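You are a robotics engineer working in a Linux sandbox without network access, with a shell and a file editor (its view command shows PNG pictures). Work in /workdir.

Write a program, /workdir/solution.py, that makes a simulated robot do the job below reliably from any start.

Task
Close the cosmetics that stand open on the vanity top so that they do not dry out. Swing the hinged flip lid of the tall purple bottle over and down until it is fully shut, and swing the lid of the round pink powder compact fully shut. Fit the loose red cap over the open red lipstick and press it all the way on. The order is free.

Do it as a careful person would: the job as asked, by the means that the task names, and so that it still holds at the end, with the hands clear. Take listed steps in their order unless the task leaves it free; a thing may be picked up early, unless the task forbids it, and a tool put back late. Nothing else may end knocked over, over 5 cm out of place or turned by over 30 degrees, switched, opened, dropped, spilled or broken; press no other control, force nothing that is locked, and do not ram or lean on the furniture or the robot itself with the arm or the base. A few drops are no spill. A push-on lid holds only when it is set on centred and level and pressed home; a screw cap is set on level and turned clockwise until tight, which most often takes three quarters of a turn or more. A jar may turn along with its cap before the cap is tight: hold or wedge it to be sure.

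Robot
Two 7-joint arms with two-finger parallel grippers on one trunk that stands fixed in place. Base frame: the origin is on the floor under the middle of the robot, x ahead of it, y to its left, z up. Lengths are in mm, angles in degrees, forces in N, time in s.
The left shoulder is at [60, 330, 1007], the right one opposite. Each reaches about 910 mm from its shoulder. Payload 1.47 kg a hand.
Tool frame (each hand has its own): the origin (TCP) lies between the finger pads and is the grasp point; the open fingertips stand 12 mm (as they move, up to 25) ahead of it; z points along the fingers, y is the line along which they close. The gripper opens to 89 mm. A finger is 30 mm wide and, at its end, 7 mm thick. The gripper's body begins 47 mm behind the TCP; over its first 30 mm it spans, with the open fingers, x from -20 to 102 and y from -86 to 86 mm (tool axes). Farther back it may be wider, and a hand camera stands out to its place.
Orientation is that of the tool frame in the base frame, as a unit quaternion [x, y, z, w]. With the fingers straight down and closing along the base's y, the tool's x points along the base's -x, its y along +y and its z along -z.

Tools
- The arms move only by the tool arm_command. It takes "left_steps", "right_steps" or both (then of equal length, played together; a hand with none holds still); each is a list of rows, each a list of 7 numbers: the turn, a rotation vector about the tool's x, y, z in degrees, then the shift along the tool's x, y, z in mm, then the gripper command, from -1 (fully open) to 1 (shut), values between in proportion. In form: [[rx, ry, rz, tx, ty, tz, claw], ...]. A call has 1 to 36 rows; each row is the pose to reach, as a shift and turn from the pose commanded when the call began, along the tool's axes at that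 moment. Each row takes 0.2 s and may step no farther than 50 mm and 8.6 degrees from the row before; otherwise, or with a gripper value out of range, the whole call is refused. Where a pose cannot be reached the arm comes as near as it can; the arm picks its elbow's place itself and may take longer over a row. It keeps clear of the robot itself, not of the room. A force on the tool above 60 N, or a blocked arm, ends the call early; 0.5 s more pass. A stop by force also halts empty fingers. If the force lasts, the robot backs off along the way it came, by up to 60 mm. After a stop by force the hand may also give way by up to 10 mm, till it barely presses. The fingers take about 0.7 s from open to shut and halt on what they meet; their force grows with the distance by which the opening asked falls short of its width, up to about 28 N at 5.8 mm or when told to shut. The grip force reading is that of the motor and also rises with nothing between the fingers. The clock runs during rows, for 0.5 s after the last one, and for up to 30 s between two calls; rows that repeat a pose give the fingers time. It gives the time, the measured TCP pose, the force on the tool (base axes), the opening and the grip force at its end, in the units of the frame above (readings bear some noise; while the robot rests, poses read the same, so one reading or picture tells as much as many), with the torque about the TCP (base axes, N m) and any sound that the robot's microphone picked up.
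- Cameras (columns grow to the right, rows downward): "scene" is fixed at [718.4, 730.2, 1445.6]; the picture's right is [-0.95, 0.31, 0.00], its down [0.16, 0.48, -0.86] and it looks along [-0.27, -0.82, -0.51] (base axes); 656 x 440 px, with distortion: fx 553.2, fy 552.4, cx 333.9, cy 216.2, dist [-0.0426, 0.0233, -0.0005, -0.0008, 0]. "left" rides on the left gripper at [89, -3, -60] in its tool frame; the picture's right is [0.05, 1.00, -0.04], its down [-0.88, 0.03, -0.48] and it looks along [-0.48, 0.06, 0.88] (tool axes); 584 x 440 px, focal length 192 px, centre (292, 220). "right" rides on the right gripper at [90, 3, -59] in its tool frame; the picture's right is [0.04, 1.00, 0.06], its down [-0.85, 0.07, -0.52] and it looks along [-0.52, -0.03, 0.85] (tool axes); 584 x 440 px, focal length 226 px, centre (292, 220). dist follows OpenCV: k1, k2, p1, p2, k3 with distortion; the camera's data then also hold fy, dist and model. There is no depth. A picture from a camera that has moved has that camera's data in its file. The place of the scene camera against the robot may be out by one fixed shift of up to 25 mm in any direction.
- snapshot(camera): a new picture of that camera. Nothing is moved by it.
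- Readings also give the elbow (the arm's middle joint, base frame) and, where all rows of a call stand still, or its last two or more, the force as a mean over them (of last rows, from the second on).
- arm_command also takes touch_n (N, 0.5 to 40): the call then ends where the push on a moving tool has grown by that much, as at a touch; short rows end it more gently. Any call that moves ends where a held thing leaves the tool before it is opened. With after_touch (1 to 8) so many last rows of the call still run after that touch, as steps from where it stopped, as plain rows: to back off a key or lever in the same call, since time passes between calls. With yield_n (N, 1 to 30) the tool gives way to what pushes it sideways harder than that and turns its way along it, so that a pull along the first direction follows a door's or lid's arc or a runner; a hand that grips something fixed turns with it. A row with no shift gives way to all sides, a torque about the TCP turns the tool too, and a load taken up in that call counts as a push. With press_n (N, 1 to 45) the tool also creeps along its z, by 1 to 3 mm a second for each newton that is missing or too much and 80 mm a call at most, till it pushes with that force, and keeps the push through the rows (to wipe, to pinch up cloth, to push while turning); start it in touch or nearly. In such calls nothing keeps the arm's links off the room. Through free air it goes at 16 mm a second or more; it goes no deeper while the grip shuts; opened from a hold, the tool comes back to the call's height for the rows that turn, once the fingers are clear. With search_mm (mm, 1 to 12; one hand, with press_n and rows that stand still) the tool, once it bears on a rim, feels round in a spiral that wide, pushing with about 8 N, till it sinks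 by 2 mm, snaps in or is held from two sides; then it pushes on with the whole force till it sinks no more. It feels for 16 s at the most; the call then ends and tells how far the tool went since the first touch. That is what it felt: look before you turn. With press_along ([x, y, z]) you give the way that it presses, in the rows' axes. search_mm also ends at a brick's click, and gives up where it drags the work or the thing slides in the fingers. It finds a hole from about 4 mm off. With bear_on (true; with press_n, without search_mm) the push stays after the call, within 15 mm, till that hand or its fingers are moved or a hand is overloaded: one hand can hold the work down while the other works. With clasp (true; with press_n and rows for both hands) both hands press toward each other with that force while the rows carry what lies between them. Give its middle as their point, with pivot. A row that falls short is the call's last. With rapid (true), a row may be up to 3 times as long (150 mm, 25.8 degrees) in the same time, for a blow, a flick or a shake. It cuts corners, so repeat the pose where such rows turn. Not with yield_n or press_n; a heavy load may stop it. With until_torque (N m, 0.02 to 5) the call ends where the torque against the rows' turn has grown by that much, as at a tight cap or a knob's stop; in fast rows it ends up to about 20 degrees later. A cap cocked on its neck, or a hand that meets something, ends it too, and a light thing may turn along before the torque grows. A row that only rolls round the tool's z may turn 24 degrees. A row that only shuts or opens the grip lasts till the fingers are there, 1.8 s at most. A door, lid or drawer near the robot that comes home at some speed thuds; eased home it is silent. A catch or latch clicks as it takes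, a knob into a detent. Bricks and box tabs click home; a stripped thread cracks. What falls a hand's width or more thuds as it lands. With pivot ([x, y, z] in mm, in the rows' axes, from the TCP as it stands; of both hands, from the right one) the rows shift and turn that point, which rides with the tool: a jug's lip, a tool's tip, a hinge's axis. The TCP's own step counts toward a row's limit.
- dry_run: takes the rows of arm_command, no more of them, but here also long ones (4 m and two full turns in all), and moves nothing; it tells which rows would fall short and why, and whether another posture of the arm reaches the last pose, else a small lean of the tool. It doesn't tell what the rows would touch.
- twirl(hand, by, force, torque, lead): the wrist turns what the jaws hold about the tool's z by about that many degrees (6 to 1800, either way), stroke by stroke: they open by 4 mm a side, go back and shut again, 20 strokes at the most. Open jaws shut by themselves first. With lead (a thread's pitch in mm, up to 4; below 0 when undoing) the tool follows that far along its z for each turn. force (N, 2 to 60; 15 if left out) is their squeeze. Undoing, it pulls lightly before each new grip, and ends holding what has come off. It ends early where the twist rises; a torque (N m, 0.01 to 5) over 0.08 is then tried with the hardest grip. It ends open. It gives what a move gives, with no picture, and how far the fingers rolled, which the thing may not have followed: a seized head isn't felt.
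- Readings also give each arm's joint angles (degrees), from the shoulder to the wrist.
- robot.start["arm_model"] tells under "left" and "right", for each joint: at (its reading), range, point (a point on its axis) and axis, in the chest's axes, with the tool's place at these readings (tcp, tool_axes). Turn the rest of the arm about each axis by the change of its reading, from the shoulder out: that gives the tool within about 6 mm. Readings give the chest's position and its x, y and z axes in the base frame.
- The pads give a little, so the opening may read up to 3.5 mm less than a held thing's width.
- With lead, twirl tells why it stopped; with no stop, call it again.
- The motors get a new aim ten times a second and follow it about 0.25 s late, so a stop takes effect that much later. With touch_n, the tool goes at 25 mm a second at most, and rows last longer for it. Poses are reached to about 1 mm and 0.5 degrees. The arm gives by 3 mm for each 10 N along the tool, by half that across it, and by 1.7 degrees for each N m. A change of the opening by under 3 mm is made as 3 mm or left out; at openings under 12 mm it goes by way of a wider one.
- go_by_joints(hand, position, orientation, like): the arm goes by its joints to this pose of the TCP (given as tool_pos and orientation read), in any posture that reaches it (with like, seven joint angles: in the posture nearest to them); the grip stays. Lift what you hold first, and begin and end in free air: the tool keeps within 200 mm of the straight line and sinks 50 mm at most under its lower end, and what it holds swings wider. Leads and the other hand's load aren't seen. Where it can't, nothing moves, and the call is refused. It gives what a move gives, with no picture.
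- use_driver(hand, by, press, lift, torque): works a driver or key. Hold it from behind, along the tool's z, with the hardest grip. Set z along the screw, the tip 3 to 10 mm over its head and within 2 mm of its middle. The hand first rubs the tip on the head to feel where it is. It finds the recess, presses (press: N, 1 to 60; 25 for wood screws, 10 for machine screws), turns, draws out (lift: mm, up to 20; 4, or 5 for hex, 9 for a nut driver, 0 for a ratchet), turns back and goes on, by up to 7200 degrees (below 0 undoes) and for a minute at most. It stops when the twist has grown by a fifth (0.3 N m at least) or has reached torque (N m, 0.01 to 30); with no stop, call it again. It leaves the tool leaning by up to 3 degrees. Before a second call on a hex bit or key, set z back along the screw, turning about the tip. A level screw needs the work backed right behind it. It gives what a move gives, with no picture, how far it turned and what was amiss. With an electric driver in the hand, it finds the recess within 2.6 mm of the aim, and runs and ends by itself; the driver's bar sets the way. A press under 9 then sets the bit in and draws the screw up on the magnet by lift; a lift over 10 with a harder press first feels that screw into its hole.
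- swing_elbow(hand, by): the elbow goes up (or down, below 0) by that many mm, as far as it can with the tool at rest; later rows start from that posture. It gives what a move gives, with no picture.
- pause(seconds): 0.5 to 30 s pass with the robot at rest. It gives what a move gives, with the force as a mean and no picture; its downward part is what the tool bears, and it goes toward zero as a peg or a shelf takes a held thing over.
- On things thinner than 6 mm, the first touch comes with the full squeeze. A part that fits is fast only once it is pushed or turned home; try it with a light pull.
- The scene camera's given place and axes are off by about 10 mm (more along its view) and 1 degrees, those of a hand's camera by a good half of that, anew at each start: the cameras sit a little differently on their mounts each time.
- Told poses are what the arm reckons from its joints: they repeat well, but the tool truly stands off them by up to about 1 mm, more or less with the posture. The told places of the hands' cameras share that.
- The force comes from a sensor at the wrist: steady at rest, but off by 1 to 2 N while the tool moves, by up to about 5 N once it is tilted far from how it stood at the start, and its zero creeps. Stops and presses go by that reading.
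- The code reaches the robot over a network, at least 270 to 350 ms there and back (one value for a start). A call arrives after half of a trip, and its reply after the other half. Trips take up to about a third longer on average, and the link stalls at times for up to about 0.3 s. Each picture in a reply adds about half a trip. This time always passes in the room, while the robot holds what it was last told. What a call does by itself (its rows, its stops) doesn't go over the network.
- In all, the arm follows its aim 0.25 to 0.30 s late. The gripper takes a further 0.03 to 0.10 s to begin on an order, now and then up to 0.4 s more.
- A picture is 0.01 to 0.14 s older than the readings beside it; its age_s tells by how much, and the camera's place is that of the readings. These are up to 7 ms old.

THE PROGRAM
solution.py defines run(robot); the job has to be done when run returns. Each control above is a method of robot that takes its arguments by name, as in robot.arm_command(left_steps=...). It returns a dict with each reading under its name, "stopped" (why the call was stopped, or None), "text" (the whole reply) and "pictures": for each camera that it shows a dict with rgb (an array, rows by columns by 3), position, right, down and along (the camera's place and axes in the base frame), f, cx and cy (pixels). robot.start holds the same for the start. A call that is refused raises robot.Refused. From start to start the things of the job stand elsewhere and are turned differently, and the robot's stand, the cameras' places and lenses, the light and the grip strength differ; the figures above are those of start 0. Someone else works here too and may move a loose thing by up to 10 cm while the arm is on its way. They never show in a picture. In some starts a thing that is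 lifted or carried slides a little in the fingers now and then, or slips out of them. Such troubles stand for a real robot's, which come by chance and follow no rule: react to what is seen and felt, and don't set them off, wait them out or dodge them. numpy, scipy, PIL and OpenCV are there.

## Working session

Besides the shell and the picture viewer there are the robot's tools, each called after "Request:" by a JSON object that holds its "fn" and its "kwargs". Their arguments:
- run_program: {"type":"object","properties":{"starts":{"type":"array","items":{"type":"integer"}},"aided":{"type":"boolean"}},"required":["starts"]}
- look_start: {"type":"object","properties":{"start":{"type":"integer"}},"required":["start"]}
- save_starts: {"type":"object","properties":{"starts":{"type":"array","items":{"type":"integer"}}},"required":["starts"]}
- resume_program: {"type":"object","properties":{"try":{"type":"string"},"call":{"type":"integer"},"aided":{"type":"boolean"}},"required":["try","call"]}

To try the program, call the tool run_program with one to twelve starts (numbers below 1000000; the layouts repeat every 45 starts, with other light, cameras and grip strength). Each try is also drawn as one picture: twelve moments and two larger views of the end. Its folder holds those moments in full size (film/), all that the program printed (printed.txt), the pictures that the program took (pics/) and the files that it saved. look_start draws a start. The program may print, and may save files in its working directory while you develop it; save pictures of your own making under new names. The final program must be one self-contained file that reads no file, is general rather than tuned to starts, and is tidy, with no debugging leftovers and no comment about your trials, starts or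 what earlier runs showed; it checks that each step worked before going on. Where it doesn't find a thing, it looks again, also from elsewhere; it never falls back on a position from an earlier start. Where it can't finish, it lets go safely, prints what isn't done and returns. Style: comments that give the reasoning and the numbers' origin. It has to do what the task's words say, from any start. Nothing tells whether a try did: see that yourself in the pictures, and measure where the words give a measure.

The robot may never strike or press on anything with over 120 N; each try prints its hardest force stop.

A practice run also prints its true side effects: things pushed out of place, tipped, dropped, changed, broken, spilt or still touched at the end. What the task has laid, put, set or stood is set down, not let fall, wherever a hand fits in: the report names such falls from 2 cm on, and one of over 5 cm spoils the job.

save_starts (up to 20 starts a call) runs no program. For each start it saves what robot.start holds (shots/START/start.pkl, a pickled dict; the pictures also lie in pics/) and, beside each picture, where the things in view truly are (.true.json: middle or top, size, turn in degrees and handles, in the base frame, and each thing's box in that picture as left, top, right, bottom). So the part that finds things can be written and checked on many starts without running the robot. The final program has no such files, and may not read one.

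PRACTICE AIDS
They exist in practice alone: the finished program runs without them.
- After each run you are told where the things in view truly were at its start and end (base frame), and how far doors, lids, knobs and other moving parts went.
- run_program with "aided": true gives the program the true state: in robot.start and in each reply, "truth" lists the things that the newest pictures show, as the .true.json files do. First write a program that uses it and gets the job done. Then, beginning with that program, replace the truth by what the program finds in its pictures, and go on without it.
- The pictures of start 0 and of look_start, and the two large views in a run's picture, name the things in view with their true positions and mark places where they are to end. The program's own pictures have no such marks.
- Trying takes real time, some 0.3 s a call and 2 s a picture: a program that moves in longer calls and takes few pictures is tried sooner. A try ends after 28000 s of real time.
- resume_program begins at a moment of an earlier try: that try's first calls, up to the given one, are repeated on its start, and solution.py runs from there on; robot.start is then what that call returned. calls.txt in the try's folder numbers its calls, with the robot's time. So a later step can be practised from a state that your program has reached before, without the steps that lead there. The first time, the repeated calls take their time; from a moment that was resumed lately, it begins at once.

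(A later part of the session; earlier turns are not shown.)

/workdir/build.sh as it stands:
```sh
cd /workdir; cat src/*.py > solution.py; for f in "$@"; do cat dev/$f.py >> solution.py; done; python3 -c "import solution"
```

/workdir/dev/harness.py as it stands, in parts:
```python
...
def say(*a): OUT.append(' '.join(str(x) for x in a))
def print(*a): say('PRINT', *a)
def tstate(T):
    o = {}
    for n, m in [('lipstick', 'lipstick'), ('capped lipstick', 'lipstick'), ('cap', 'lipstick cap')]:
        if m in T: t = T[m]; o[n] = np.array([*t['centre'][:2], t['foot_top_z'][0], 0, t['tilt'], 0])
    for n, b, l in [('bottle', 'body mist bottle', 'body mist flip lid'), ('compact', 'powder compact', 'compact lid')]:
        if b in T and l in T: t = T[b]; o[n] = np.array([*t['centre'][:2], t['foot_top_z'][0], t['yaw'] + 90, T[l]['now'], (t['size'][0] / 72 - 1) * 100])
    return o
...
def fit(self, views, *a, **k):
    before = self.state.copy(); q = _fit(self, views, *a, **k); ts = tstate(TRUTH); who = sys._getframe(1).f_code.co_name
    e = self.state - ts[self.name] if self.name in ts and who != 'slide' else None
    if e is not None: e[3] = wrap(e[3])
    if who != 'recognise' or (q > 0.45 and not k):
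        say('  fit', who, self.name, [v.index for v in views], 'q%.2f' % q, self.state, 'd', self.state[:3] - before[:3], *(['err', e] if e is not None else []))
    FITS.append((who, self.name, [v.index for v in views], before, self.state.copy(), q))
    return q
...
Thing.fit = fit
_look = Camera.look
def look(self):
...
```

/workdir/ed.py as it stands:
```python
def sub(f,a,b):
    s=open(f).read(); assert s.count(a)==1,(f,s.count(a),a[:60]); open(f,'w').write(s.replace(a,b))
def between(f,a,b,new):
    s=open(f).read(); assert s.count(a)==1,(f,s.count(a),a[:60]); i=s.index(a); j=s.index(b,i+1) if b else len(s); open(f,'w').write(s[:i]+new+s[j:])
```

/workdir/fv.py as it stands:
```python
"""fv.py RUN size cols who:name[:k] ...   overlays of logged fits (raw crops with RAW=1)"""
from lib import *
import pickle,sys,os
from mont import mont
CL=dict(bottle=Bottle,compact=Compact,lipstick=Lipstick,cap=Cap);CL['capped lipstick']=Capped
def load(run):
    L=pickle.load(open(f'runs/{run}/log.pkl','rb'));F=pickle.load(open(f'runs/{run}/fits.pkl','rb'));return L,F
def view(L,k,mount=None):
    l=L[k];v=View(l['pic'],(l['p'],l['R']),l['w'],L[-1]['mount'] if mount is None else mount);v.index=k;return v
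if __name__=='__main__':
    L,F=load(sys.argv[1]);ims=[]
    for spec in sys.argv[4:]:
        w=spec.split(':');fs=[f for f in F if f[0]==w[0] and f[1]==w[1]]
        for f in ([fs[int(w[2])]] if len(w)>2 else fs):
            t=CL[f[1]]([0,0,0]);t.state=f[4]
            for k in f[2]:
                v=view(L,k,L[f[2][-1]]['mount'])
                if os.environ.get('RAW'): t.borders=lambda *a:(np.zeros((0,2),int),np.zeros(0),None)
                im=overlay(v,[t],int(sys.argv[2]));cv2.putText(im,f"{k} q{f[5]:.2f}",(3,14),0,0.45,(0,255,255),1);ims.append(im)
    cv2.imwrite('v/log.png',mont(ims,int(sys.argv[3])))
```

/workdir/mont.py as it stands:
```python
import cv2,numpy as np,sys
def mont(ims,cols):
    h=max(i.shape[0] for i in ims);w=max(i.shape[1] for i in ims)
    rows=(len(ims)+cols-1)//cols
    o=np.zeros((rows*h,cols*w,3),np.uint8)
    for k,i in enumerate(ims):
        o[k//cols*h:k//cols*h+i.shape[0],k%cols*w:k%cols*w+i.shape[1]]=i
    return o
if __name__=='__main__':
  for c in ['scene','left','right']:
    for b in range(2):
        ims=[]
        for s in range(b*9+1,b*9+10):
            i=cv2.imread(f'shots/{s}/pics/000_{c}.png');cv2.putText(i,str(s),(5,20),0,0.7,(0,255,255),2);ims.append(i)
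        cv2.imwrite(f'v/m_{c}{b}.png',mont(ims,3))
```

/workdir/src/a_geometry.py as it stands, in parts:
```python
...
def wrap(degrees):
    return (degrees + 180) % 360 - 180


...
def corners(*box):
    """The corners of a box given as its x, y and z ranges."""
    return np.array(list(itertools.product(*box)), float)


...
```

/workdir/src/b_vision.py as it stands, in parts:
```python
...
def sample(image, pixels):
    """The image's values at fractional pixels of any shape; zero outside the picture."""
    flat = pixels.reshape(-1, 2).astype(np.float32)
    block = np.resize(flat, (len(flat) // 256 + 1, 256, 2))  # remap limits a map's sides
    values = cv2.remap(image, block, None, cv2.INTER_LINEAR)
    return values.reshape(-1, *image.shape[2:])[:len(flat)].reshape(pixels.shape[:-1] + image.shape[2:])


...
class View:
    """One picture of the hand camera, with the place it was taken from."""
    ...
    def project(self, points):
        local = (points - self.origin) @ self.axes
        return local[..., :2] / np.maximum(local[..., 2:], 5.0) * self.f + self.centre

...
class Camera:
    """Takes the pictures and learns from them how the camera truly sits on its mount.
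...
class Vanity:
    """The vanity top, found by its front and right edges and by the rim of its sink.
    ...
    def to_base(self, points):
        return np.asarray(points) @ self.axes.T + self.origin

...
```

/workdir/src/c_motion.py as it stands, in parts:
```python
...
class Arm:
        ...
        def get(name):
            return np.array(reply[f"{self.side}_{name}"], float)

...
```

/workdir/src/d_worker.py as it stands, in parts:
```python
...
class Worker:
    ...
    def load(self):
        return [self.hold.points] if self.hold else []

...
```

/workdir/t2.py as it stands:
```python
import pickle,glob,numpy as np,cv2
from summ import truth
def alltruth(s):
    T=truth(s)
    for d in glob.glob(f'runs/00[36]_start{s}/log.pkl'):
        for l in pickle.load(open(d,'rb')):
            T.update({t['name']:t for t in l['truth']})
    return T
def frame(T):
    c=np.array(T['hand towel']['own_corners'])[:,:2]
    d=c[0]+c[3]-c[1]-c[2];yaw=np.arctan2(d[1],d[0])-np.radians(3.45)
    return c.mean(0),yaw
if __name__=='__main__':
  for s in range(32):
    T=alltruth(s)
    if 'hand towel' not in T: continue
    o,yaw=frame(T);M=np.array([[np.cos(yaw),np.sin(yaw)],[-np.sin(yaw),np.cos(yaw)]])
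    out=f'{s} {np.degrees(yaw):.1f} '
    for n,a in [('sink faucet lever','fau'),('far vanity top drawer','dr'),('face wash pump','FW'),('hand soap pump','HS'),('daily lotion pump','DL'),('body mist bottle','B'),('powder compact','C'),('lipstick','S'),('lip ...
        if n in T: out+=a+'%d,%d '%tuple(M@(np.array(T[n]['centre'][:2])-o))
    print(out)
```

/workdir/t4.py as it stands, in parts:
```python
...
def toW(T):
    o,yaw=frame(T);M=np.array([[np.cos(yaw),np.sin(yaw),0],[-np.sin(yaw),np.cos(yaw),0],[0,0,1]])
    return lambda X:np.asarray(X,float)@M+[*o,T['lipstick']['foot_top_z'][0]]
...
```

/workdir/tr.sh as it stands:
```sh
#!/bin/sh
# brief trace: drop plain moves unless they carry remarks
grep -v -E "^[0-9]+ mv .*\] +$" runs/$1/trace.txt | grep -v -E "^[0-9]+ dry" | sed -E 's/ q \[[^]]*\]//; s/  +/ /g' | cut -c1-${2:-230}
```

```bash
cd /workdir; ls runs | tr '\n' ' '; cat > t27.py <<'EOF'
from bench import *
import glob
out=[]
for r in sorted(glob.glob('runs/*/log.pkl')):
    run=r.split('/')[1]
    try:
        L,F=load(run);T=pickle.load(open(f'runs/{run}/truth0.pkl','rb'));van=Vanity(*toW(T)([-287,45,0]),np.degrees(frame(T)[1]))
        gs=[]
        for k in range(0,min(len(L),12),2):
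            v=view(L,k);p=v.project(van.to_base(corners(range(10,250,8),range(10,230,8),[0])));px=sample(v.rgb,p)[sample(v.free,p)>.99];gs.append(np.percentile(px[:,1],70))
        print(run,np.round(gs))
    except Exception as e: pass
for s in range(32):
    try:
        S=pickle.load(open(f'shots/{s}/start.pkl','rb'))
        from t2 import alltruth
        T=alltruth(s);van=Vanity(*toW(T)([-287,45,0]),np.degrees(frame(T)[1]));o=[]
        for c in ('left','right'):
            v=View(S['pictures'][c],(np.array(S[c+'_tool_pos']),Rotation.from_quat(S[c+'_orientation']).as_matrix()),89,np.zeros(6))
            p=v.project(van.to_base(corners(range(10,250,8),range(10,230,8),[0])));px=sample(v.rgb,p)[sample(v.free,p)>.99];o.append(int(np.percentile(px[:,1],70)) if len(px)>50 else -1)
        out.append((s,*o))
    except Exception as e: print(s,e)
print(out)
EOF
python3 t27.py
```

```text
003_start6 004_start6 005_start6 006_start0 006_start1 006_start12 006_start13 006_start2 006_start20 006_start26 006_start31 006_start4 006_start5 006_start8 006_start9 007_start26 007_start8 008_start26 008_start8 009_start26 010_start26 011_start8 012_start26 012_start8 013_start11 013_start26 013_start3 013_start7 014_start0 014_start12 014_start2 014_start26 014_start5 014_start9 015_start13 015_start3 016_start13 016_start20 016_start3 013_start11 [192. 179. 184. 185. 177. 179.]
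013_start26 [160. 185. 185. 171. 158. 175.]
013_start3 [156. 177. 167. 159. 143. 162.]
013_start7 [203. 198. 184. 190. 193. 207.]
014_start0 [170. 166. 165. 165. 172. 161.]
014_start12 [193. 178. 171. 177. 161. 183.]
014_start2 [201. 194. 183. 179. 181. 185.]
014_start26 [160. 185. 165. 171. 159. 177.]
014_start5 [197. 191. 179. 184. 191. 189.]
014_start9 [183. 195. 182. 184. 176. 191.]
015_start13 [166. 176. 180.]
015_start3 [156. 177. 170. 149. 153. 148.]
016_start13 [166. 189. 164. 164. 171. 157.]
016_start20 [246. 251. 250. 254. 228. 234.]
016_start3 [156. 177. 170. 149. 154. 149.]
3 'hand towel'
7 'hand towel'
8 'hand towel'
10 'hand towel'
14 'hand towel'
15 'hand towel'
16 'hand towel'
18 'hand towel'
19 'hand towel'
21 'hand towel'
22 'hand towel'
24 'hand towel'
25 'hand towel'
27 'hand towel'
29 'hand towel'
30 'hand towel'
[(0, 162, 199), (1, 173, 199), (2, 174, 152), (4, 142, 173), (5, 159, 197), (6, 159, 178), (9, 154, 162), (11, 177, 196), (12, 168, 183), (13, 177, 182), (17, 206, 170), (20, 228, 174), (23, 172, 184), (26, 167, 199), (28, 169, 189), (31, 157, 170)]
```

```bash
cd /workdir && cat > t28.py <<'EOF'
import pickle,glob,numpy as np
o=[]
for f in sorted(glob.glob('shots/*/start.pkl'),key=lambda f:int(f.split('/')[1])):
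    S=pickle.load(open(f,'rb'));o.append((int(f.split('/')[1]),*[int(S['pictures'][c]['rgb'].mean()) for c in ('left','right','scene')]))
print(o)
o=np.array(o);print(np.sort(o[:,1:3].ravel()))
EOF
python3 t28.py
```

```text
[(0, 81, 102, 97), (1, 102, 106, 103), (2, 101, 85, 113), (3, 85, 97, 136), (4, 79, 91, 90), (5, 96, 108, 119), (6, 92, 97, 95), (7, 100, 91, 127), (8, 142, 106, 119), (9, 88, 85, 126), (10, 105, 83, 119), (11, 102, 105, 118), (12, 113, 91, 110), (13, 106, 99, 110), (14, 108, 82, 114), (15, 101, 82, 99), (16, 100, 102, 94), (17, 121, 97, 111), (18, 91, 89, 127), (19, 105, 104, 106), (20, 129, 93, 111), (21, 99, 101, 119), (22, 111, 108, 100), (23, 110, 105, 111), (24, 98, 81, 107), (25, 107, 121, 143), (26, 97, 103, 95), (27, 108, 120, 119), (28, 105, 106, 103), (29, 101, 77, 99), (30, 107, 104, 109), (31, 83, 80, 96)]
[ 77  79  80  81  81  82  82  83  83  85  85  85  88  89  91  91  91  91
  92  93  96  97  97  97  97  98  99  99 100 100 101 101 101 101 102 102
 102 102 103 104 104 105 105 105 105 105 106 106 106 106 107 107 108 108
 108 108 110 111 113 120 121 121 129 142]
```

```bash
cd /workdir && sh build.sh harness && echo ok
```

```text
ok
```

Request:
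{"fn": "run_program", "kwargs": {"starts": [8,26,20,1,4,10,14,15], "aided": true}}

```text
start 8: the program ran to its end; ended at 258 s after 168 calls; force stops 0; side effects: none; picture: runs/017_start8/film.png
truly, at the start (base frame, mm): body mist flip lid middle [487.0, 657.0, 1013.0], turned to 119.2 degrees (shut 0.0, open 150.0); compact lid middle [321.0, 538.0, 870.0], turned to 94.2 degrees (shut 0.0, open 120.0); lipstick middle [468.0, 478.0, 855.0], turned 86.0 degrees; sink faucet lever middle [307.0, 920.0, 943.0], turned to -0.0 degrees (shut 0.0, open 30.0); face wash pump middle [508.0, 740.0, 980.0], slid to -0.0 (shut 0.0, open 14.0); hand soap pump middle [537.0, 867.0, 1037.0], slid to -0.0 (shut 0.0, open 14.0); sink drain rod middle [359.0, 978.0, 894.0], slid to -0.0 (shut 0.0, open 16.0); mouth rinse cap middle [265.0, 1109.0, 1033.0], turned -106.0 degrees; body mist bottle middle [509.0, 640.0, 911.0], turned 53.0 degrees; powder compact middle [325.0, 494.0, 827.0], turned 5.0 degrees
truly, at the end (base frame, mm): body mist flip lid middle [510.0, 639.0, 1004.0], turned to -0.0 degrees (shut 0.0, open 150.0); compact lid middle [325.0, 493.0, 837.0], turned to -0.0 degrees (shut 0.0, open 120.0); lipstick middle [470.0, 478.0, 855.0], turned 80.0 degrees; sink faucet lever middle [307.0, 920.0, 943.0], turned to -0.0 degrees (shut 0.0, open 30.0); mouth rinse cap middle [265.0, 1109.0, 1033.0], turned -106.0 degrees; hand soap pump middle [537.0, 867.0, 1037.0], slid to -0.0 (shut 0.0, open 14.0); face wash pump middle [508.0, 740.0, 980.0], slid to -0.0 (shut 0.0, open 14.0); sink drain rod middle [359.0, 978.0, 894.0], slid to -0.0 (shut 0.0, open 16.0)
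truly, parts that move: body mist flip lid turns from 0 (shut) to 150 (open) degrees: 119.2 at the start, -0 to 119.2 on the way, -0 at the end; compact lid turns from 0 (shut) to 120 (open) degrees: 94.2 at the start, -0 to 94.5 on the way, -0 at the end; sink faucet lever turns from 0 (shut) to 30 (open) degrees: -0 at the start, -0 to -0 on the way, -0 at the end; face wash pump slides from 0 (shut) to 14 (open) mm: -0 at the start, -0 to -0 on the way, -0 at the end; hand soap pump slides from 0 (shut) to 14 (open) mm: -0 at the start, -0 to -0 on the way, -0 at the end; sink drain rod slides from 0 (shut) to 16 (open) mm: -0 at the start, -0 to -0 on the way, -0 at the end; daily lotion pump slides from 0 (shut) to 14 (open) mm: -0 at the start, -0 to -0 on the way, -0 at the end; far vanity top drawer slides from 0 (shut) to 379 (open) mm: 0 at the start, 0 to 0 on the way, 0 at the end
slide 0.2147379550820574
seat [ 0.4  0.1 29.3] False
home [-0.   0.1 24.7] True [ 1.9 -0.1 18.3]
The compact is closed.
The bottle is closed.
The lipstick is closed.

start 26: the program ran to its end; ended at 302 s after 203 calls; force stops 0; side effects: none; picture: runs/017_start26/film.png
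truly, at the start (base frame, mm): body mist flip lid middle [767.0, 21.0, 1014.0], turned to 130.0 degrees (shut 0.0, open 150.0); compact lid middle [672.0, 45.0, 870.0], turned to 104.8 degrees (shut 0.0, open 120.0); lipstick middle [740.0, -169.0, 859.0], turned 67.0 degrees; lipstick cap middle [582.0, -56.0, 848.0], turned -179.0 degrees
truly, at the end (base frame, mm): body mist flip lid middle [774.0, -10.0, 1007.0], turned to -0.0 degrees (shut 0.0, open 150.0); compact lid middle [634.0, 18.0, 840.0], turned to -0.0 degrees (shut 0.0, open 120.0); lipstick middle [740.0, -169.0, 859.0], turned 67.0 degrees
truly, parts that move: body mist flip lid turns from 0 (shut) to 150 (open) degrees: 130 at the start, -0 to 130 on the way, -0 at the end; compact lid turns from 0 (shut) to 120 (open) degrees: 104.8 at the start, -0 to 105.1 on the way, -0 at the end; face wash pump slides from 0 (shut) to 14 (open) mm: -0 at the start, -0 to -0 on the way, -0 at the end; hand soap pump slides from 0 (shut) to 14 (open) mm: -0 at the start, -0 to -0 on the way, -0 at the end; far vanity top drawer slides from 0 (shut) to 379 (open) mm: 0 at the start, 0 to 0 on the way, 0 at the end; sink faucet lever turns from 0 (shut) to 30 (open) degrees: -0 at the start, -0 to -0 on the way, -0 at the end; daily lotion pump slides from 0 (shut) to 14 (open) mm: -0 at the start, -0 to -0 on the way, -0 at the end; sink drain rod slides from 0 (shut) to 16 (open) mm: -0 at the start, -0 to -0 on the way, -0 at the end
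Setback: there is no clear way for the hand.
slide -0.22428108272310965
seat [-0.2 -0.7 30.6] False
home [-0.5 -0.5 29. ] True [-4.3  5.9 27.1]
The compact is closed.
The bottle is closed.
The lipstick is closed.

start 20: the program ran to its end; ended at 312 s after 201 calls; force stops 0; side effects: none; picture: runs/017_start20/film.png
truly, at the start (base frame, mm): body mist flip lid middle [813.0, 171.0, 1018.0], turned to 130.0 degrees (shut 0.0, open 150.0); compact lid middle [543.0, 252.0, 879.0], turned to 93.1 degrees (shut 0.0, open 120.0); lipstick middle [599.0, 4.0, 862.0], turned 150.0 degrees; lipstick cap middle [584.0, 113.0, 851.0], turned 177.0 degrees
truly, at the end (base frame, mm): body mist flip lid middle [840.0, 155.0, 1011.0], turned to -0.0 degrees (shut 0.0, open 150.0); compact lid middle [569.0, 213.0, 845.0], turned to -0.0 degrees (shut 0.0, open 120.0); lipstick middle [599.0, 3.0, 862.0], turned 150.0 degrees; lipstick cap middle [599.0, 3.0, 880.0], turned 178.0 degrees; powder compact middle [569.0, 213.0, 835.0], turned 29.0 degrees
truly, parts that move: body mist flip lid turns from 0 (shut) to 150 (open) degrees: 130 at the start, -0 to 130 on the way, -0 at the end; compact lid turns from 0 (shut) to 120 (open) degrees: 93.1 at the start, -0 to 93.4 on the way, -0 at the end; face wash pump slides from 0 (shut) to 14 (open) mm: -0 at the start, -0 to -0 on the way, -0 at the end; hand soap pump slides from 0 (shut) to 14 (open) mm: -0 at the start, -0 to -0 on the way, -0 at the end; daily lotion pump slides from 0 (shut) to 14 (open) mm: -0 at the start, -0 to -0 on the way, -0 at the end; far vanity top drawer slides from 0 (shut) to 379 (open) mm: 0 at the start, 0 to 0 on the way, 0 at the end; sink faucet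 lever turns from 0 (shut) to 30 (open) degrees: -0 at the start, -0 to -0 on the way, -0 at the end; sink drain rod slides from 0 (shut) to 16 (open) mm: -0 at the start, -0 to -0 on the way, -0 at the end
Setback: the compact has moved.
slide 0.2692416799829971
seat [ 0.1 -0.7 29. ] False
home [-0.2 -0.8 27.4] True [ 1.3  0.5 21. ]
The compact is closed.
The bottle is closed.
The lipstick is closed.

start 1: the program ran to its end; ended at 262 s after 169 calls; force stops 0; side effects: none; picture: runs/017_start1/film.png
truly, at the start (base frame, mm): body mist flip lid middle [725.0, -15.0, 1016.0], turned to 139.0 degrees (shut 0.0, open 150.0); compact lid middle [613.0, 135.0, 876.0], turned to 104.2 degrees (shut 0.0, open 120.0); lipstick middle [614.0, -76.0, 863.0], turned 44.0 degrees; powder compact middle [569.0, 110.0, 835.0], turned -60.0 degrees; lipstick cap middle [541.0, -72.0, 852.0], turned 133.0 degrees
truly, at the end (base frame, mm): body mist flip lid middle [734.0, -47.0, 1012.0], turned to -0.0 degrees (shut 0.0, open 150.0); compact lid middle [569.0, 109.0, 845.0], turned to -0.0 degrees (shut 0.0, open 120.0); lipstick middle [616.0, -77.0, 863.0], turned 53.0 degrees; powder compact middle [569.0, 109.0, 835.0], turned -60.0 degrees; lipstick cap middle [616.0, -77.0, 880.0], turned 144.0 degrees
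truly, parts that move: body mist flip lid turns from 0 (shut) to 150 (open) degrees: 139 at the start, -0 to 139 on the way, -0 at the end; compact lid turns from 0 (shut) to 120 (open) degrees: 104.2 at the start, -0 to 104.2 on the way, -0 at the end; face wash pump slides from 0 (shut) to 14 (open) mm: -0 at the start, -0 to -0 on the way, -0 at the end; hand soap pump slides from 0 (shut) to 14 (open) mm: -0 at the start, -0 to -0 on the way, -0 at the end; sink faucet lever turns from 0 (shut) to 30 (open) degrees: -0 at the start, -0 to -0 on the way, -0 at the end; daily lotion pump slides from 0 (shut) to 14 (open) mm: -0 at the start, -0 to -0 on the way, -0 at the end; far vanity top drawer slides from 0 (shut) to 379 (open) mm: 0 at the start, 0 to 0 on the way, 0 at the end; sink drain rod slides from 0 (shut) to 16 (open) mm: -0 at the start, -0 to -0 on the way, -0 at the end
slide 0.48027315960956685
seat [ 0.1 -1.1 29. ] False
home [ 0.2 -0.6 14. ] True [-0.3 -1.8 13.5]
The compact is closed.
The bottle is closed.
The lipstick is closed.

start 4: the program ran to its end; ended at 240 s after 160 calls; force stops 0; side effects: none; picture: runs/017_start4/film.png
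truly, at the start (base frame, mm): body mist flip lid middle [773.0, 75.0, 1018.0], turned to 125.2 degrees (shut 0.0, open 150.0); compact lid middle [647.0, 99.0, 871.0], turned to 103.3 degrees (shut 0.0, open 120.0); lipstick middle [591.0, -49.0, 861.0], turned -89.0 degrees; powder compact middle [628.0, 57.0, 833.0], turned -25.0 degrees
truly, at the end (base frame, mm): body mist flip lid middle [782.0, 46.0, 1010.0], turned to -0.0 degrees (shut 0.0, open 150.0); compact lid middle [629.0, 58.0, 842.0], turned to -0.0 degrees (shut 0.0, open 120.0); lipstick middle [590.0, -49.0, 861.0], turned -90.0 degrees; lipstick cap middle [590.0, -49.0, 879.0], turned -138.0 degrees; powder compact middle [629.0, 58.0, 833.0], turned -25.0 degrees
truly, parts that move: body mist flip lid turns from 0 (shut) to 150 (open) degrees: 125.2 at the start, -0 to 125.2 on the way, -0 at the end; compact lid turns from 0 (shut) to 120 (open) degrees: 103.3 at the start, -0 to 103.7 on the way, -0 at the end; face wash pump slides from 0 (shut) to 14 (open) mm: -0 at the start, -0 to -0 on the way, -0 at the end; hand soap pump slides from 0 (shut) to 14 (open) mm: -0 at the start, -0 to -0 on the way, -0 at the end; far vanity top drawer slides from 0 (shut) to 379 (open) mm: 0 at the start, 0 to 0 on the way, 0 at the end; daily lotion pump slides from 0 (shut) to 14 (open) mm: -0 at the start, -0 to -0 on the way, -0 at the end; sink faucet lever turns from 0 (shut) to 30 (open) degrees: -0 at the start, -0 to -0 on the way, -0 at the end; sink drain rod slides from 0 (shut) to 16 (open) mm: -0 at the start, -0 to -0 on the way, -0 at the end
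slide -0.5961972734977223
seat [-0.2 -0.2 29.4] False
home [-0.3 -0.2 28.5] True [-1.6  0.9  4.9]
The compact is closed.
The bottle is closed.
The lipstick is closed.

start 10: the program ran to its end; ended at 323 s after 213 calls; force stops 0; side effects: none; picture: runs/017_start10/film.png
truly, at the start (base frame, mm): body mist flip lid middle [844.0, 82.0, 998.0], turned to 140.2 degrees (shut 0.0, open 150.0); compact lid middle [614.0, 207.0, 861.0], turned to 100.0 degrees (shut 0.0, open 120.0); lipstick middle [591.0, -66.0, 845.0], turned 63.0 degrees; lipstick cap middle [567.0, -12.0, 834.0], turned -130.0 degrees
truly, at the end (base frame, mm): body mist flip lid middle [819.0, 55.0, 994.0], turned to -0.0 degrees (shut 0.0, open 150.0); compact lid middle [586.0, 166.0, 828.0], turned to -0.0 degrees (shut 0.0, open 120.0); lipstick middle [590.0, -64.0, 845.0], turned 63.0 degrees; powder compact middle [586.0, 166.0, 818.0], turned -35.0 degrees; lipstick cap middle [590.0, -64.0, 863.0], turned -130.0 degrees
truly, parts that move: body mist flip lid turns from 0 (shut) to 150 (open) degrees: 140.2 at the start, -0 to 140.2 on the way, -0 at the end; compact lid turns from 0 (shut) to 120 (open) degrees: 100 at the start, -0 to 100 on the way, -0 at the end; hand soap pump slides from 0 (shut) to 14 (open) mm: -0 at the start, -0 to -0 on the way, -0 at the end; face wash pump slides from 0 (shut) to 14 (open) mm: -0 at the start, -0 to -0 on the way, -0 at the end; sink faucet lever turns from 0 (shut) to 30 (open) degrees: -0 at the start, -0 to -0 on the way, -0 at the end; daily lotion pump slides from 0 (shut) to 14 (open) mm: -0 at the start, -0 to -0 on the way, -0 at the end; sink drain rod slides from 0 (shut) to 16 (open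) mm: -0 at the start, -0 to -0 on the way, -0 at the end; sink stopper slides from 0 (shut) to 16 (open) mm: 0 at the start, 0 to 0 on the way, 0 at the end
slide -2.3253963243508338
Setback: the cap has slid in the fingers.
slide 0.2808516450793377
seat [-0.1 -0.1 28.5] False
home [ 0.4  0.2 27.5] True [ 1.7  0.2 20.3]
The compact is closed.
The bottle is closed.
The lipstick is closed.

start 14: the program ran to its end; ended at 252 s after 159 calls; force stops 0; side effects: none; picture: runs/017_start14/film.png
truly, at the start (base frame, mm): body mist flip lid middle [757.0, 87.0, 1001.0], turned to 130.0 degrees (shut 0.0, open 150.0); compact lid middle [636.0, 191.0, 858.0], turned to 109.0 degrees (shut 0.0, open 120.0); lipstick middle [625.0, 55.0, 845.0], turned -54.0 degrees
truly, at the end (base frame, mm): body mist flip lid middle [743.0, 59.0, 994.0], turned to -0.0 degrees (shut 0.0, open 150.0); compact lid middle [635.0, 135.0, 827.0], turned to -0.0 degrees (shut 0.0, open 120.0); lipstick middle [625.0, 55.0, 845.0], turned -54.0 degrees; lipstick cap middle [625.0, 55.0, 862.0], turned -147.0 degrees; body mist bottle middle [744.0, 59.0, 901.0], turned -27.0 degrees
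truly, parts that move: body mist flip lid turns from 0 (shut) to 150 (open) degrees: 130 at the start, 0 to 130 on the way, -0 at the end; compact lid turns from 0 (shut) to 120 (open) degrees: 109 at the start, -0 to 109 on the way, -0 at the end; face wash pump slides from 0 (shut) to 14 (open) mm: -0 at the start, -0 to -0 on the way, -0 at the end; daily lotion pump slides from 0 (shut) to 14 (open) mm: -0 at the start, -0 to -0 on the way, -0 at the end; far vanity top drawer slides from 0 (shut) to 379 (open) mm: 0 at the start, 0 to 0 on the way, 0 at the end; sink faucet lever turns from 0 (shut) to 30 (open) degrees: -0 at the start, -0 to -0 on the way, -0 at the end; hand soap pump slides from 0 (shut) to 14 (open) mm: -0 at the start, -0 to -0 on the way, -0 at the end; sink drain rod slides from 0 (shut) to 16 (open) mm: -0 at the start, -0 to -0 on the way, -0 at the end
slide 0.3323096586649399
seat [-0.1 -0.2 29.7] False
home [-0.8 -0.2 28.5] True [-0.2 -0.8 12.1]
The compact is closed.
The bottle is closed.
The lipstick is closed.

start 15: the program ran to its end; ended at 285 s after 192 calls; force stops 0; side effects: none; picture: runs/017_start15/film.png
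truly, at the start (base frame, mm): body mist flip lid middle [749.0, 79.0, 1018.0], turned to 125.3 degrees (shut 0.0, open 150.0); compact lid middle [626.0, 146.0, 872.0], turned to 107.8 degrees (shut 0.0, open 120.0); lipstick middle [659.0, 156.0, 861.0], turned -82.0 degrees; lipstick cap middle [529.0, 64.0, 850.0], turned -166.0 degrees
truly, at the end (base frame, mm): body mist flip lid middle [732.0, 55.0, 1010.0], turned to -0.0 degrees (shut 0.0, open 150.0); compact lid middle [607.0, 101.0, 843.0], turned to -0.0 degrees (shut 0.0, open 120.0); lipstick middle [660.0, 156.0, 861.0], turned -82.0 degrees; lipstick cap middle [660.0, 156.0, 879.0], turned 178.0 degrees; body mist bottle middle [732.0, 55.0, 917.0], turned -36.0 degrees; face wash pump middle [832.0, 146.0, 986.0], slid to -0.0 (shut 0.0, open 14.0); powder compact middle [607.0, 101.0, 833.0], turned -24.0 degrees
truly, parts that move: body mist flip lid turns from 0 (shut) to 150 (open) degrees: 125.3 at the start, -0 to 125.3 on the way, -0 at the end; compact lid turns from 0 (shut) to 120 (open) degrees: 107.8 at the start, 0 to 109.3 on the way, -0 at the end; face wash pump slides from 0 (shut) to 14 (open) mm: -0 at the start, -0 to -0 on the way, -0 at the end; hand soap pump slides from 0 (shut) to 14 (open) mm: -0 at the start, -0 to -0 on the way, -0 at the end; far vanity top drawer slides from 0 (shut) to 379 (open) mm: 0 at the start, 0 to 0 on the way, 0 at the end; daily lotion pump slides from 0 (shut) to 14 (open) mm: -0 at the start, -0 to -0 on the way, -0 at the end; sink faucet lever turns from 0 (shut) to 30 (open) degrees: -0 at the start, -0 to -0 on the way, -0 at the end; sink drain rod slides from 0 (shut) to 16 (open) mm: -0 at the start, -0 to -0 on the way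, -0 at the end
Setback: the compact has moved.
slide 0.08289631453703805
seat [-0.9 -0.7 30.4] True
home [ 0.  -0.6 30.2] True [-0.8  0.6  5.3]
The compact is closed.
The bottle is closed.
The lipstick is closed.
```

```bash
cd /workdir; ./tr.sh 017_start26 170 | grep -B8 -A6 "Setback" | head -40; echo ======; ./tr.sh 017_start20 200 | grep -B12 -A8 "Setback" | head -50
```

```text
92 mv 140.6 [765.7, -23.7, 1039.7] h4 t55 F [-1.3, 0.5, 4.3] w 0.0 touch_n [-0.1, 0.22, -0.09] ['stopped in row 5: TOUCH'] |st flip lid 6
95 mv 144.6 [766.5, -24.8, 1038.8] h4 t54 F [-1.9, 1.0, 18.8] w 0.0 press [-0.06, 0.19, -0.02] |st flip lid 5
99 mv 151.7 [766.1, -24.4, 1035.7] h4 t54 F [1.0, -2.1, 30.2] w 0.0 press [-0.09, -0.07, -0.05] ['heard: click'] |st flip lid 0
 chose look_from 0 4.6 h-36 t25 [21 31 11 77 -3 47 -6] cpu 0.0
 fit refitted lipstick [15, 16] q0.91 [ 740. -168. 824.2 -12. -0. 0.1] d [-1. -1.8 0.1] err [ -0. 1. -1.8 -12. -0. 0.1]
 fit refitted cap [17, 18] q1.00 [581.7 -56. 824.3 -2.2 -0. 0.1] d [-1.6 -1.9 -0.7] err [-0.3 0. -1.7 -2.2 -0. 0.1]
 plans take_cap [8.6] 1 mount [-0.1 -0.3 -0.1 0.8 -3.8 3.8]
 plans take_cap [13.2 14.2 14.3] 5 mount [-0.1 -0.3 -0.1 0.8 -3.8 3.8]
PRINT Setback: there is no clear way for the hand.
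 fit recognise bottle [19, 20, 21] q0.84 [774.2 -7.4 825.4 106.1 -0.9 -0.3] d [0.2 1. 0.8] err [ 0.2 1.6 -0.6 2.1 -0.9 -0.3]
 fit recognise bottle [19, 20, 21] q0.85 [774.2 -7.3 825.3 106.3 -1.1 -0.2] d [-0. 0.1 0.4] err [ 0.2 1.7 -0.7 2.3 -1.1 -0.2]
 fit recognise bottle [19, 20, 21] q0.58 [774.1 -7.7 825.5 286.3 34.7 -0.1] d [-0. -0.2 0.6] err [ 0.1 1.3 -0.5 -177.7 34.7 -0.1]
 fit recognise bottle [19, 20, 21] q0.53 [774.8 -7.9 825.2 104.9 65. -0.1] d [ 0.6 -0.5 0.3] err [ 0.8 1.1 -0.8 0.9 65. -0.1]
 fit recognise bottle [19, 20, 21] q0.52 [774.2 -7.5 829.7 105.2 115. 0.5] d [ 0. -0. 4.8] err [ 0.2 1.5 3.7 1.2 115. 0.5]
 fit recognise bottle [19, 20, 21] q0.52 [774.2 -7.5 829.7 105.4 135. 0.5] d [ 0. -0. 4.8] err [ 0.2 1.5 3.7 1.4 135. 0.5]
======
 fit recognise cap [3, 4, 5] q0.49 [584.9 -26.8 840.5 63. 90. -0. ] d [10.5 -7.4 -0.6] err [ 0.9 -139.8 11.5 63. 90. -0. ]
 fit recognise cap [3, 4, 5] q0.70 [600.1 3. 830.1 -3.1 -0. -0.1] d [10.4 7.1 -0.6] err [ 16.1 -110. 1.1 -3.1 -0. -0.1]
 fit refitted compact [6, 7, 8] q0.82 [565.7 211.1 829.9 119.1 93.5 7.8] d [0.4 0.1 0. ] err [ 0.7 -0.9 0.9 0.1 0.4 -0.5]
 plans swing_by_pinch [2.2 2.3 2.4] 54 mount [-0.1 0.2 0.1 -3.4 2.2 -2.8]
 chose swing_by_pinch 0 2.2 50 h23 t30 [ 23 -15 -6 143 -38 34 77] cpu 0.1
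 fit confirm compact [9] q0.95 [565.6 211.4 829.9 119.1 93.5 7.8] d [-0.1 0.3 -0. ] err [ 0.6 -0.6 0.9 0.1 0.4 -0.5]
52 mv 80.2 [521.4, 242.0, 918.4] h23 t30 F [-0.3, -0.5, 0.2] w 7.6 |der compact [566, 212, 835, 0, 29.0]
53 mv 84.5 [551.4, 192.8, 904.4] h77 t48 F [0.5, 0.2, -0.1] w 7.6 |compact lid 51 |der compact [569, 211, 835, 1, 29.0]
54 mv 85.9 [551.7, 193.1, 904.2] h77 t48 F [0.7, 0.3, 0.2] w 19.8 |der compact [569, 212, 835, 0, 29.0]
 plans push_shut [1.2 1.3 1.3] 66 mount [-0.1 0.2 0.1 -3.7 2.4 -2.7]
 chose push_shut 0 1.2 h16 t15 [ 18 1 -4 120 -11 47 37] cpu 0.1
 fit confirm compact [10] q0.68 [569.2 211.8 829.9 119.1 50. 7.8] d [ 3.5 0.7 -0. ] err [ 0.2 -0.2 0.9 0.1 -0.8 -0.5]
PRINT Setback: the compact has moved.
 fit recognise bottle [11, 12, 13] q0.90 [840. 155.2 832.1 150.2 130.2 -0.7] d [-0.4 0.1 0.5] err [-0. -0.8 3.1 0.2 0.2 -0.7]
 fit recognise bottle [11, 12, 13] q0.89 [840. 155.2 831.7 150.3 130.1 -0.6] d [ 0.1 -0. 0.6] err [ 0. -0.8 2.7 0.3 0.1 -0.6]
 fit recognise bottle [11, 12, 13] q0.90 [840. 155.2 831.7 150.2 130. -0.5] d [0.1 0. 0.5] err [ 0. -0.8 2.7 0.2 -0. -0.5]
 fit recognise bottle [11, 12, 13] q0.76 [839.8 155.2 831.2 333.7 -30.7 -0.5] d [-0.1 -0. 0.1] err [ -0.2 -0.8 2.2 -176.3 -160.7 -0.5]
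 fit recognise bottle [11, 12, 13] q0.60 [840.2 155.2 831.3 152.4 81.9 -0.5] d [ 0.2 -0. 0.2] err [ 0.2 -0.8 2.3 2.4 -48.1 -0.5]
 fit recognise bottle [11, 12, 13] q0.55 [839.9 155.2 831.9 332.8 38.3 -0.3] d [-0.1 -0.1 0.7] err [ -0.1 -0.8 2.9 -177.2 -91.7 -0.3]
 fit recognise bottle [11, 12, 13] q0.90 [840.1 155.2 831.5 150.3 130.1 -0.5] d [-0.9 -0. 1.1] err [ 0.1 -0.8 2.5 0.3 0.1 -0.5]
 fit recognise bottle [11, 12, 13] q0.91 [840. 155.2 831.5 150.3 129.9 -0.4] d [-0.9 -0. 1.1] err [ 0. -0.8 2.5 0.3 -0.1 -0.4]
```

```bash
cd /workdir && ./tr.sh 017_start15 200 | grep -v recognise | grep -B12 -A8 "Setback" | head -40; echo ======; ./tr.sh 017_start1 250 | grep -B10 -A3 "PRINT home"; echo =====;  ./tr.sh 017_start10 220 | grep -v recognise | grep -B8 -A10 "Setback"
```

```text
 fit refitted compact [6, 7, 8] q0.46 [610.3 97.5 824.1 9.4 53.9 3.5] d [ 0.5 0.1 -0.4] err [ 5.3 -1.5 -3.9 -56.6 -53.9 2.1]
 fit refitted compact [6, 7, 8] q0.59 [609.6 97.2 823.8 14.9 -10. 2.4] d [-0.2 -0.2 -0.7] err [ 4.6 -1.8 -4.2 -51.1 -117.8 1. ]
 fit refitted compact [6, 7, 8] q0.61 [609.3 97.4 820.2 315. -4.1 3.3] d [-0.5 0. -4.3] err [ 4.3 -1.6 -7.8 -111. -111.9 2. ]
 plans swing_by_pinch [3. 3.7 4. ] 11 mount [ 0.1 -0.8 0.3 1.6 -7.4 -2.7]
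 chose swing_by_pinch 0 3.0 50 h-65 t27 [ 15 12 -8 111 34 46 -35] cpu 0.1
 fit confirm compact [9] q0.77 [607.1 97.6 824.2 65.7 108.8 2.8] d [-2.9 0.2 -0. ] err [ 2.1 -1.4 -3.8 -0.3 1. 1.4]
52 mv 74.9 [623.2, 162.8, 907.9] h-65 t27 F [-0.1, -0.4, 1.1] w 7.3 |compact lid 109 |der compact [606, 100, 833, 0, -24.0]
53 mv 78.4 [593.2, 94.9, 898.1] h36 t44 F [-0.2, 0.3, 2.0] w 7.3 |compact lid 49 |der compact [606, 101, 833, 0, -24.0]
54 mv 79.7 [593.1, 94.8, 897.0] h35 t44 F [0.0, -0.2, -0.4] w 20.0 |der compact [607, 101, 833, 0, -24.0]
 plans push_shut [1.6 1.9 1.9] 56 mount [ 0.1 -0.8 0.2 1.5 -7.4 -2.8]
 chose push_shut 0 1.6 h-52 t25 [ 35 13 -18 110 29 40 -54] cpu 0.1
 fit confirm compact [10] q0.86 [608.4 101.7 824.2 65.7 50. 2.8] d [-1.6 4.2 -0. ] err [ 1.4 0.7 -3.8 -0.3 1.2 1.4]
PRINT Setback: the compact has moved.
 fit refitted compact [14, 15, 16] q0.68 [609.2 99.1 827.5 67.3 49.4 1.7] d [-0.9 -1.6 -1. ] err [ 2.2 -1.9 -0.5 1.3 0.6 0.3]
 fit refitted compact [14, 15, 16] q0.68 [609.2 99.2 827.3 67.3 49.5 1.8] d [ 0. 0. -0.1] err [ 2.2 -1.8 -0.7 1.3 0.7 0.4]
 fit refitted compact [14, 15, 16] q0.48 [609.3 100.8 824.5 108.6 25.4 5.1] d [ 0.1 1.6 -2.9] err [ 2.3 -0.2 -3.5 42.6 -23.4 3.7]
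 fit refitted compact [14, 15, 16] q0.32 [609.7 100. 826.6 0.1 -9.6 4.4] d [ 0.5 0.9 -0.8] err [ 2.7 -1. -1.4 -65.9 -58.4 3. ]
 fit refitted compact [14, 15, 16] q0.41 [609. 98.7 827.3 89.6 62.4 0.7] d [-0.2 -0.5 -0.2] err [ 2. -2.3 -0.7 23.6 13.6 -0.7]
 fit refitted compact [14, 15, 16] q0.27 [608.9 98.6 827.6 72.7 97.1 0.5] d [-0.3 -0.5 0.1] err [ 1.9 -2.4 -0.4 6.7 48.3 -0.8]
 fit refitted compact [14, 15, 16] q0.20 [610.3 100.2 826.9 221.4 119.8 5.2] d [ 1.1 1.1 -0.6] err [ 3.3 -0.8 -1.1 155.4 71. 3.9]
 plans push_shut [1.5 1.8 1.8] 58 mount [ 0.4 -0.8 0.1 3.1 -5.4 -3.4]
======
140 mv 216.3 [612.2, -75.0, 901.2] h-36 t9 F [0.1, 0.0, 0.9] w 20.5 touch_n [0.02, 0.01, 0.0] ['stopped in row 8: TOUCH'] |ipstick cap [614, -76, 882, 0, 133.0]
141 mv 217.8 [612.5, -75.3, 901.2] h-36 t9 F [0.2, 0.0, 0.7] w 20.5 touch_n [0.02, 0.03, 0.01] ['stopped in row 3: TOUCH'] |lipstick [614, -76, 863, 0, 45.0]
PRINT seat [ 0.1 -1.1 29. ] False
142 mv 219.1 [612.8, -75.2, 901.4] h-36 t10 F [0.2, 0.4, 5.7] w 20.5 press [0.02, 0.04, -0.01] |ipstick cap [614, -76, 881, 0, 133.0]
143 mv 220.4 [614.0, -76.1, 901.0] h-36 t10 F [-1.3, 1.7, 15.7] w 20.5 press [0.11, 0.06, 0.0] |lipstick [615, -78, 863, 0, 44.0] |ipstick cap [615, -77, 881, 0, 133.0]
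144 mv 221.7 [613.8, -76.1, 900.9] h-37 t10 F [2.0, 0.1, 19.4] w 20.5 press [0.06, -0.12, 0.0] |lipstick [615, -77, 863, 0, 44.0]
145 mv 223.1 [612.9, -76.1, 901.0] h-37 t10 F [3.5, 0.0, 29.9] w 20.5 press [0.07, -0.2, 0.0] |lipstick [614, -77, 863, 0, 44.0] |ipstick cap [614, -77, 881, 0, 134.0]
146 mv 225.5 [612.0, -76.0, 900.1] h-36 t9 F [2.1, 0.3, 28.0] w 20.1 press [0.02, -0.07, 0.0] |ipstick cap [614, -77, 881, 0, 135.0]
147 mv 227.9 [607.4, -74.4, 885.8] h-38 t8 F [-0.1, -1.8, 14.2] w 19.2 press [-0.07, 0.02, -0.02] ['heard: snap'] |lipstick [610, -76, 863, 0, 53.0] |ipstick cap [610, -76, 880, 0, 144.0]
148 mv 229.2 [612.5, -75.2, 886.2] h-34 t9 F [0.0, 0.0, 0.5] w 19.2 press [0.01, 0.02, 0.0] |lipstick [616, -77, 863, 1, 53.0] |ipstick cap [615, -77, 880, 1, 144.0]
PRINT home [ 0.2 -0.6 14. ] True [-0.3 -1.8 13.5]
149 mv 230.4 [612.2, -74.8, 885.7] h-34 t10 F [0.1, -0.1, -0.3] w 36.3 |lipstick [616, -77, 863, 0, 53.0] |ipstick cap [616, -77, 880, 0, 144.0]
 fit recognise bottle [22, 23, 24] q0.92 [733.6 -45.7 830.4 108.6 -0.4 -0.6] d [-0.1 -0.4 0.3] err [ 0.6 0.3 0.4 2.6 -0.4 -0.6]
 fit recognise bottle [22, 23, 24] q0.92 [733.6 -45.7 830. 108.7 -0.5 -0.3] d [-0.1 0.2 0.2] err [ 0.6 0.3 0. 2.7 -0.5 -0.3]
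=====
 fit take_cap cap [17, 18, 19] q0.96 [565.9 -10.9 812.6 2.4 -0. 0.1] d [ 0.2 -0. -0.2] err [-1.1 1.1 0.6 2.4 -0. 0.1]
120 mv 183.8 [561.0, -10.5, 854.1] h-4 t20 F [0.2, -0.1, 0.3] w 20.4 |ipstick cap [567, -12, 834, 1, -131.0]
123 mv 187.5 [561.4, -9.7, 898.9] h-4 t20 F [0.4, 0.1, -0.1] w 20.4 |ipstick cap [567, -11, 879, 1, -131.0]
 plans fit_cap [1.7 2.2 2.2] 9 mount [-0.8 -0.3 -0.4 -1. -3.9 8.6]
125 mv 190.0 [535.7, -60.4, 934.4] h-4 t20 F [0.2, 0.0, 0.3] w 20.4 |ipstick cap [542, -61, 915, 1, -131.0]
 chose fit_cap 0 1.7 h-4 t20 [ 8 24 41 102 -38 49 62] cpu 0.0
 fit confirm lipstick [21] q0.96 [590.3 -64. 812.9 26.1 -0. 0.1] d [ 0.5 0.1 -0. ] err [-0.7 2. 0.9 26.1 -0. 0.1]
PRINT slide -2.3253963243508338
PRINT Setback: the cap has slid in the fingers.
 plans put_down [4.7 4.8 5. ] 317 mount [-0.8 -0.3 -0.4 -1. -3.9 8.6]
129 mv 194.3 [562.5, 17.2, 896.6] h-4 t20 F [0.4, 0.1, 0.0] w 20.4 |ipstick cap [568, 16, 877, 1, -131.0]
 chose put_down 0 4.7 h-4 t20 [ -3 22 40 112 -39 39 56] cpu 0.2
130 mv 200.0 [561.9, 16.1, 853.7] h-4 t20 F [0.3, -0.3, 0.6] w 20.4 touch_n [0.03, 0.04, -0.01] ['stopped in row 24: TOUCH'] |ipstick cap [568, 15, 834, 1, -131.0]
132 mv 202.7 [561.9, 16.3, 853.7] h-4 t20 F [0.3, -0.1, 0.1] w 35.9 |ipstick cap [568, 15, 834, 0, -131.0]
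 fit refitted lipstick [25, 26] q0.81 [589.9 -64. 812.9 17.3 -0. 0.1] d [-0.1 0.1 0.4] err [-1.1 2. 0.9 17.3 -0. 0.1]
 fit refitted cap [27, 28] q1.00 [566.8 16.2 813. -3.2 -0. 0. ] d [-0.4 -0. 1. ] err [-1.2 1.2 1. -3.2 -0. 0. ]
 plans take_cap [1.6 1.6 1.6] 186 mount [-0.8 -0.3 -0.4 -1. -3.9 8.6]
 plans take_cap [3.7 3.8 3.9] 295 mount [-0.8 -0.3 -0.4 -1. -3.9 8.6]
 chose take_cap 0 3.7 h-4 t20 [ 55 18 -22 113 -6 33 35] cpu 0.2
```

```bash
cd /workdir && sed -i "s/who = sys._getframe(1).f_code.co_name$/who = sys._getframe(1).f_code.co_name.replace('refitted', 'inspect')/; s/if who != 'recognise' or (q > 0.45 and not k):/if who != 'recognise' and (who != 'inspect' or not FITS or FITS[-1][2] != [v.index for v in views] or q > 0.65):/" dev/harness.py && python3 - <<'EOF'
from ed import *
sub('dev/harness.py','_look = Camera.look','''_recognise = recognise
def recognise(views, vanity, found, expected):
    t0 = time.process_time(); _recognise(views, vanity, found, expected); ts = tstate(TRUTH)
    def err(t):
        e = t.state - ts.get(t.name, 0 * t.state); e[3] = wrap(e[3]) * isinstance(t, Lidded); return e.round().astype(int).tolist()
    say(' found', [v.index for v in views], {n: err(t) for n, t in found.items()}, 'cpu %.0f' % (time.process_time() - t0))
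_look = Camera.look''')
EOF
./tr.sh 017_start15 200 | grep -E "fit (refitted|take_cap|confirm)" | grep -v "q0.[0-5]" ; cat fv.py
```

```text
 fit refitted compact [6, 7, 8] q0.65 [609.8 97.4 824.5 65.7 109. 2.6] d [-0.7 -0.6 -6. ] err [ 4.8 -1.6 -3.5 -0.3 1.2 1.2]
 fit refitted compact [6, 7, 8] q0.65 [609.9 97.5 824.2 65.7 108.8 2.8] d [ 0.1 0. -0.3] err [ 4.9 -1.5 -3.8 -0.3 1. 1.4]
 fit refitted compact [6, 7, 8] q0.65 [609.9 97.5 824.2 65.7 108.8 2.8] d [ 0.1 0. -0.3] err [ 4.9 -1.5 -3.8 -0.3 1. 1.4]
 fit refitted compact [6, 7, 8] q0.61 [609.3 97.4 820.2 315. -4.1 3.3] d [-0.5 0. -4.3] err [ 4.3 -1.6 -7.8 -111. -111.9 2. ]
 fit confirm compact [9] q0.77 [607.1 97.6 824.2 65.7 108.8 2.8] d [-2.9 0.2 -0. ] err [ 2.1 -1.4 -3.8 -0.3 1. 1.4]
 fit confirm compact [10] q0.86 [608.4 101.7 824.2 65.7 50. 2.8] d [-1.6 4.2 -0. ] err [ 1.4 0.7 -3.8 -0.3 1.2 1.4]
 fit refitted compact [14, 15, 16] q0.68 [609.2 99.1 827.5 67.3 49.4 1.7] d [-0.9 -1.6 -1. ] err [ 2.2 -1.9 -0.5 1.3 0.6 0.3]
 fit refitted compact [14, 15, 16] q0.68 [609.2 99.2 827.3 67.3 49.5 1.8] d [ 0. 0. -0.1] err [ 2.2 -1.8 -0.7 1.3 0.7 0.4]
 fit refitted bottle [18, 19, 20] q0.75 [733.1 52.8 831. 54.5 125.3 -0.5] d [-2.6 -2.3 -1.2] err [ 1.1 -2.2 3. 0.5 -0. -0.5]
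 fit confirm bottle [21] q0.79 [734.1 52.7 831. 54.5 125.3 -0.5] d [ 1. -0.1 -0. ] err [ 2.1 -2.3 3. 0.5 -0. -0.5]
 fit refitted lipstick [22, 23] q0.79 [661.2 154. 827.3 5.7 0. -0.2] d [-2.2 -1.7 -5.7] err [ 2.2 -2. -0.7 5.7 0. -0.2]
 fit refitted cap [24, 25] q0.82 [530.9 63.5 828.8 3.5 -0.3 -0. ] d [-1.8 0.2 -2.3] err [ 1.9 -0.5 0.8 3.5 -0.3 -0. ]
 fit confirm cap [26] q0.96 [530.4 62.8 828.8 3.5 -0.3 -0. ] d [-0.4 -0.7 0. ] err [ 1.4 -1.2 0.8 3.5 -0.3 -0. ]
 fit take_cap cap [24, 25, 26] q0.84 [530.7 63.2 829. 3.5 -0.3 -0. ] d [-0.2 -0.3 0.2] err [ 1.7 -0.8 1. 3.5 -0.3 -0. ]
 fit confirm lipstick [28] q0.75 [660.4 155.1 827.3 5.7 0. -0.2] d [-0.8 1.1 -0. ] err [ 1.4 -0.9 -0.7 5.7 0. -0.2]
"""fv.py RUN size cols who:name[:k] ...   overlays of logged fits (raw crops with RAW=1)"""
from lib import *
import pickle,sys,os
from mont import mont
CL=dict(bottle=Bottle,compact=Compact,lipstick=Lipstick,cap=Cap);CL['capped lipstick']=Capped
def load(run):
    L=pickle.load(open(f'runs/{run}/log.pkl','rb'));F=pickle.load(open(f'runs/{run}/fits.pkl','rb'));return L,F
def view(L,k,mount=None):
    l=L[k];v=View(l['pic'],(l['p'],l['R']),l['w'],L[-1]['mount'] if mount is None else mount);v.index=k;return v
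if __name__=='__main__':
    L,F=load(sys.argv[1]);ims=[]
    for spec in sys.argv[4:]:
        w=spec.split(':');fs=[f for f in F if f[0]==w[0] and f[1]==w[1]]
        for f in ([fs[int(w[2])]] if len(w)>2 else fs):
            t=CL[f[1]]([0,0,0]);t.state=f[4]
            for k in f[2]:
                v=view(L,k,L[f[2][-1]]['mount'])
                if os.environ.get('RAW'): t.borders=lambda *a:(np.zeros((0,2),int),np.zeros(0),None)
                im=overlay(v,[t],int(sys.argv[2]));cv2.putText(im,f"{k} q{f[5]:.2f}",(3,14),0,0.45,(0,255,255),1);ims.append(im)
    cv2.imwrite('v/log.png',mont(ims,int(sys.argv[3])))
```

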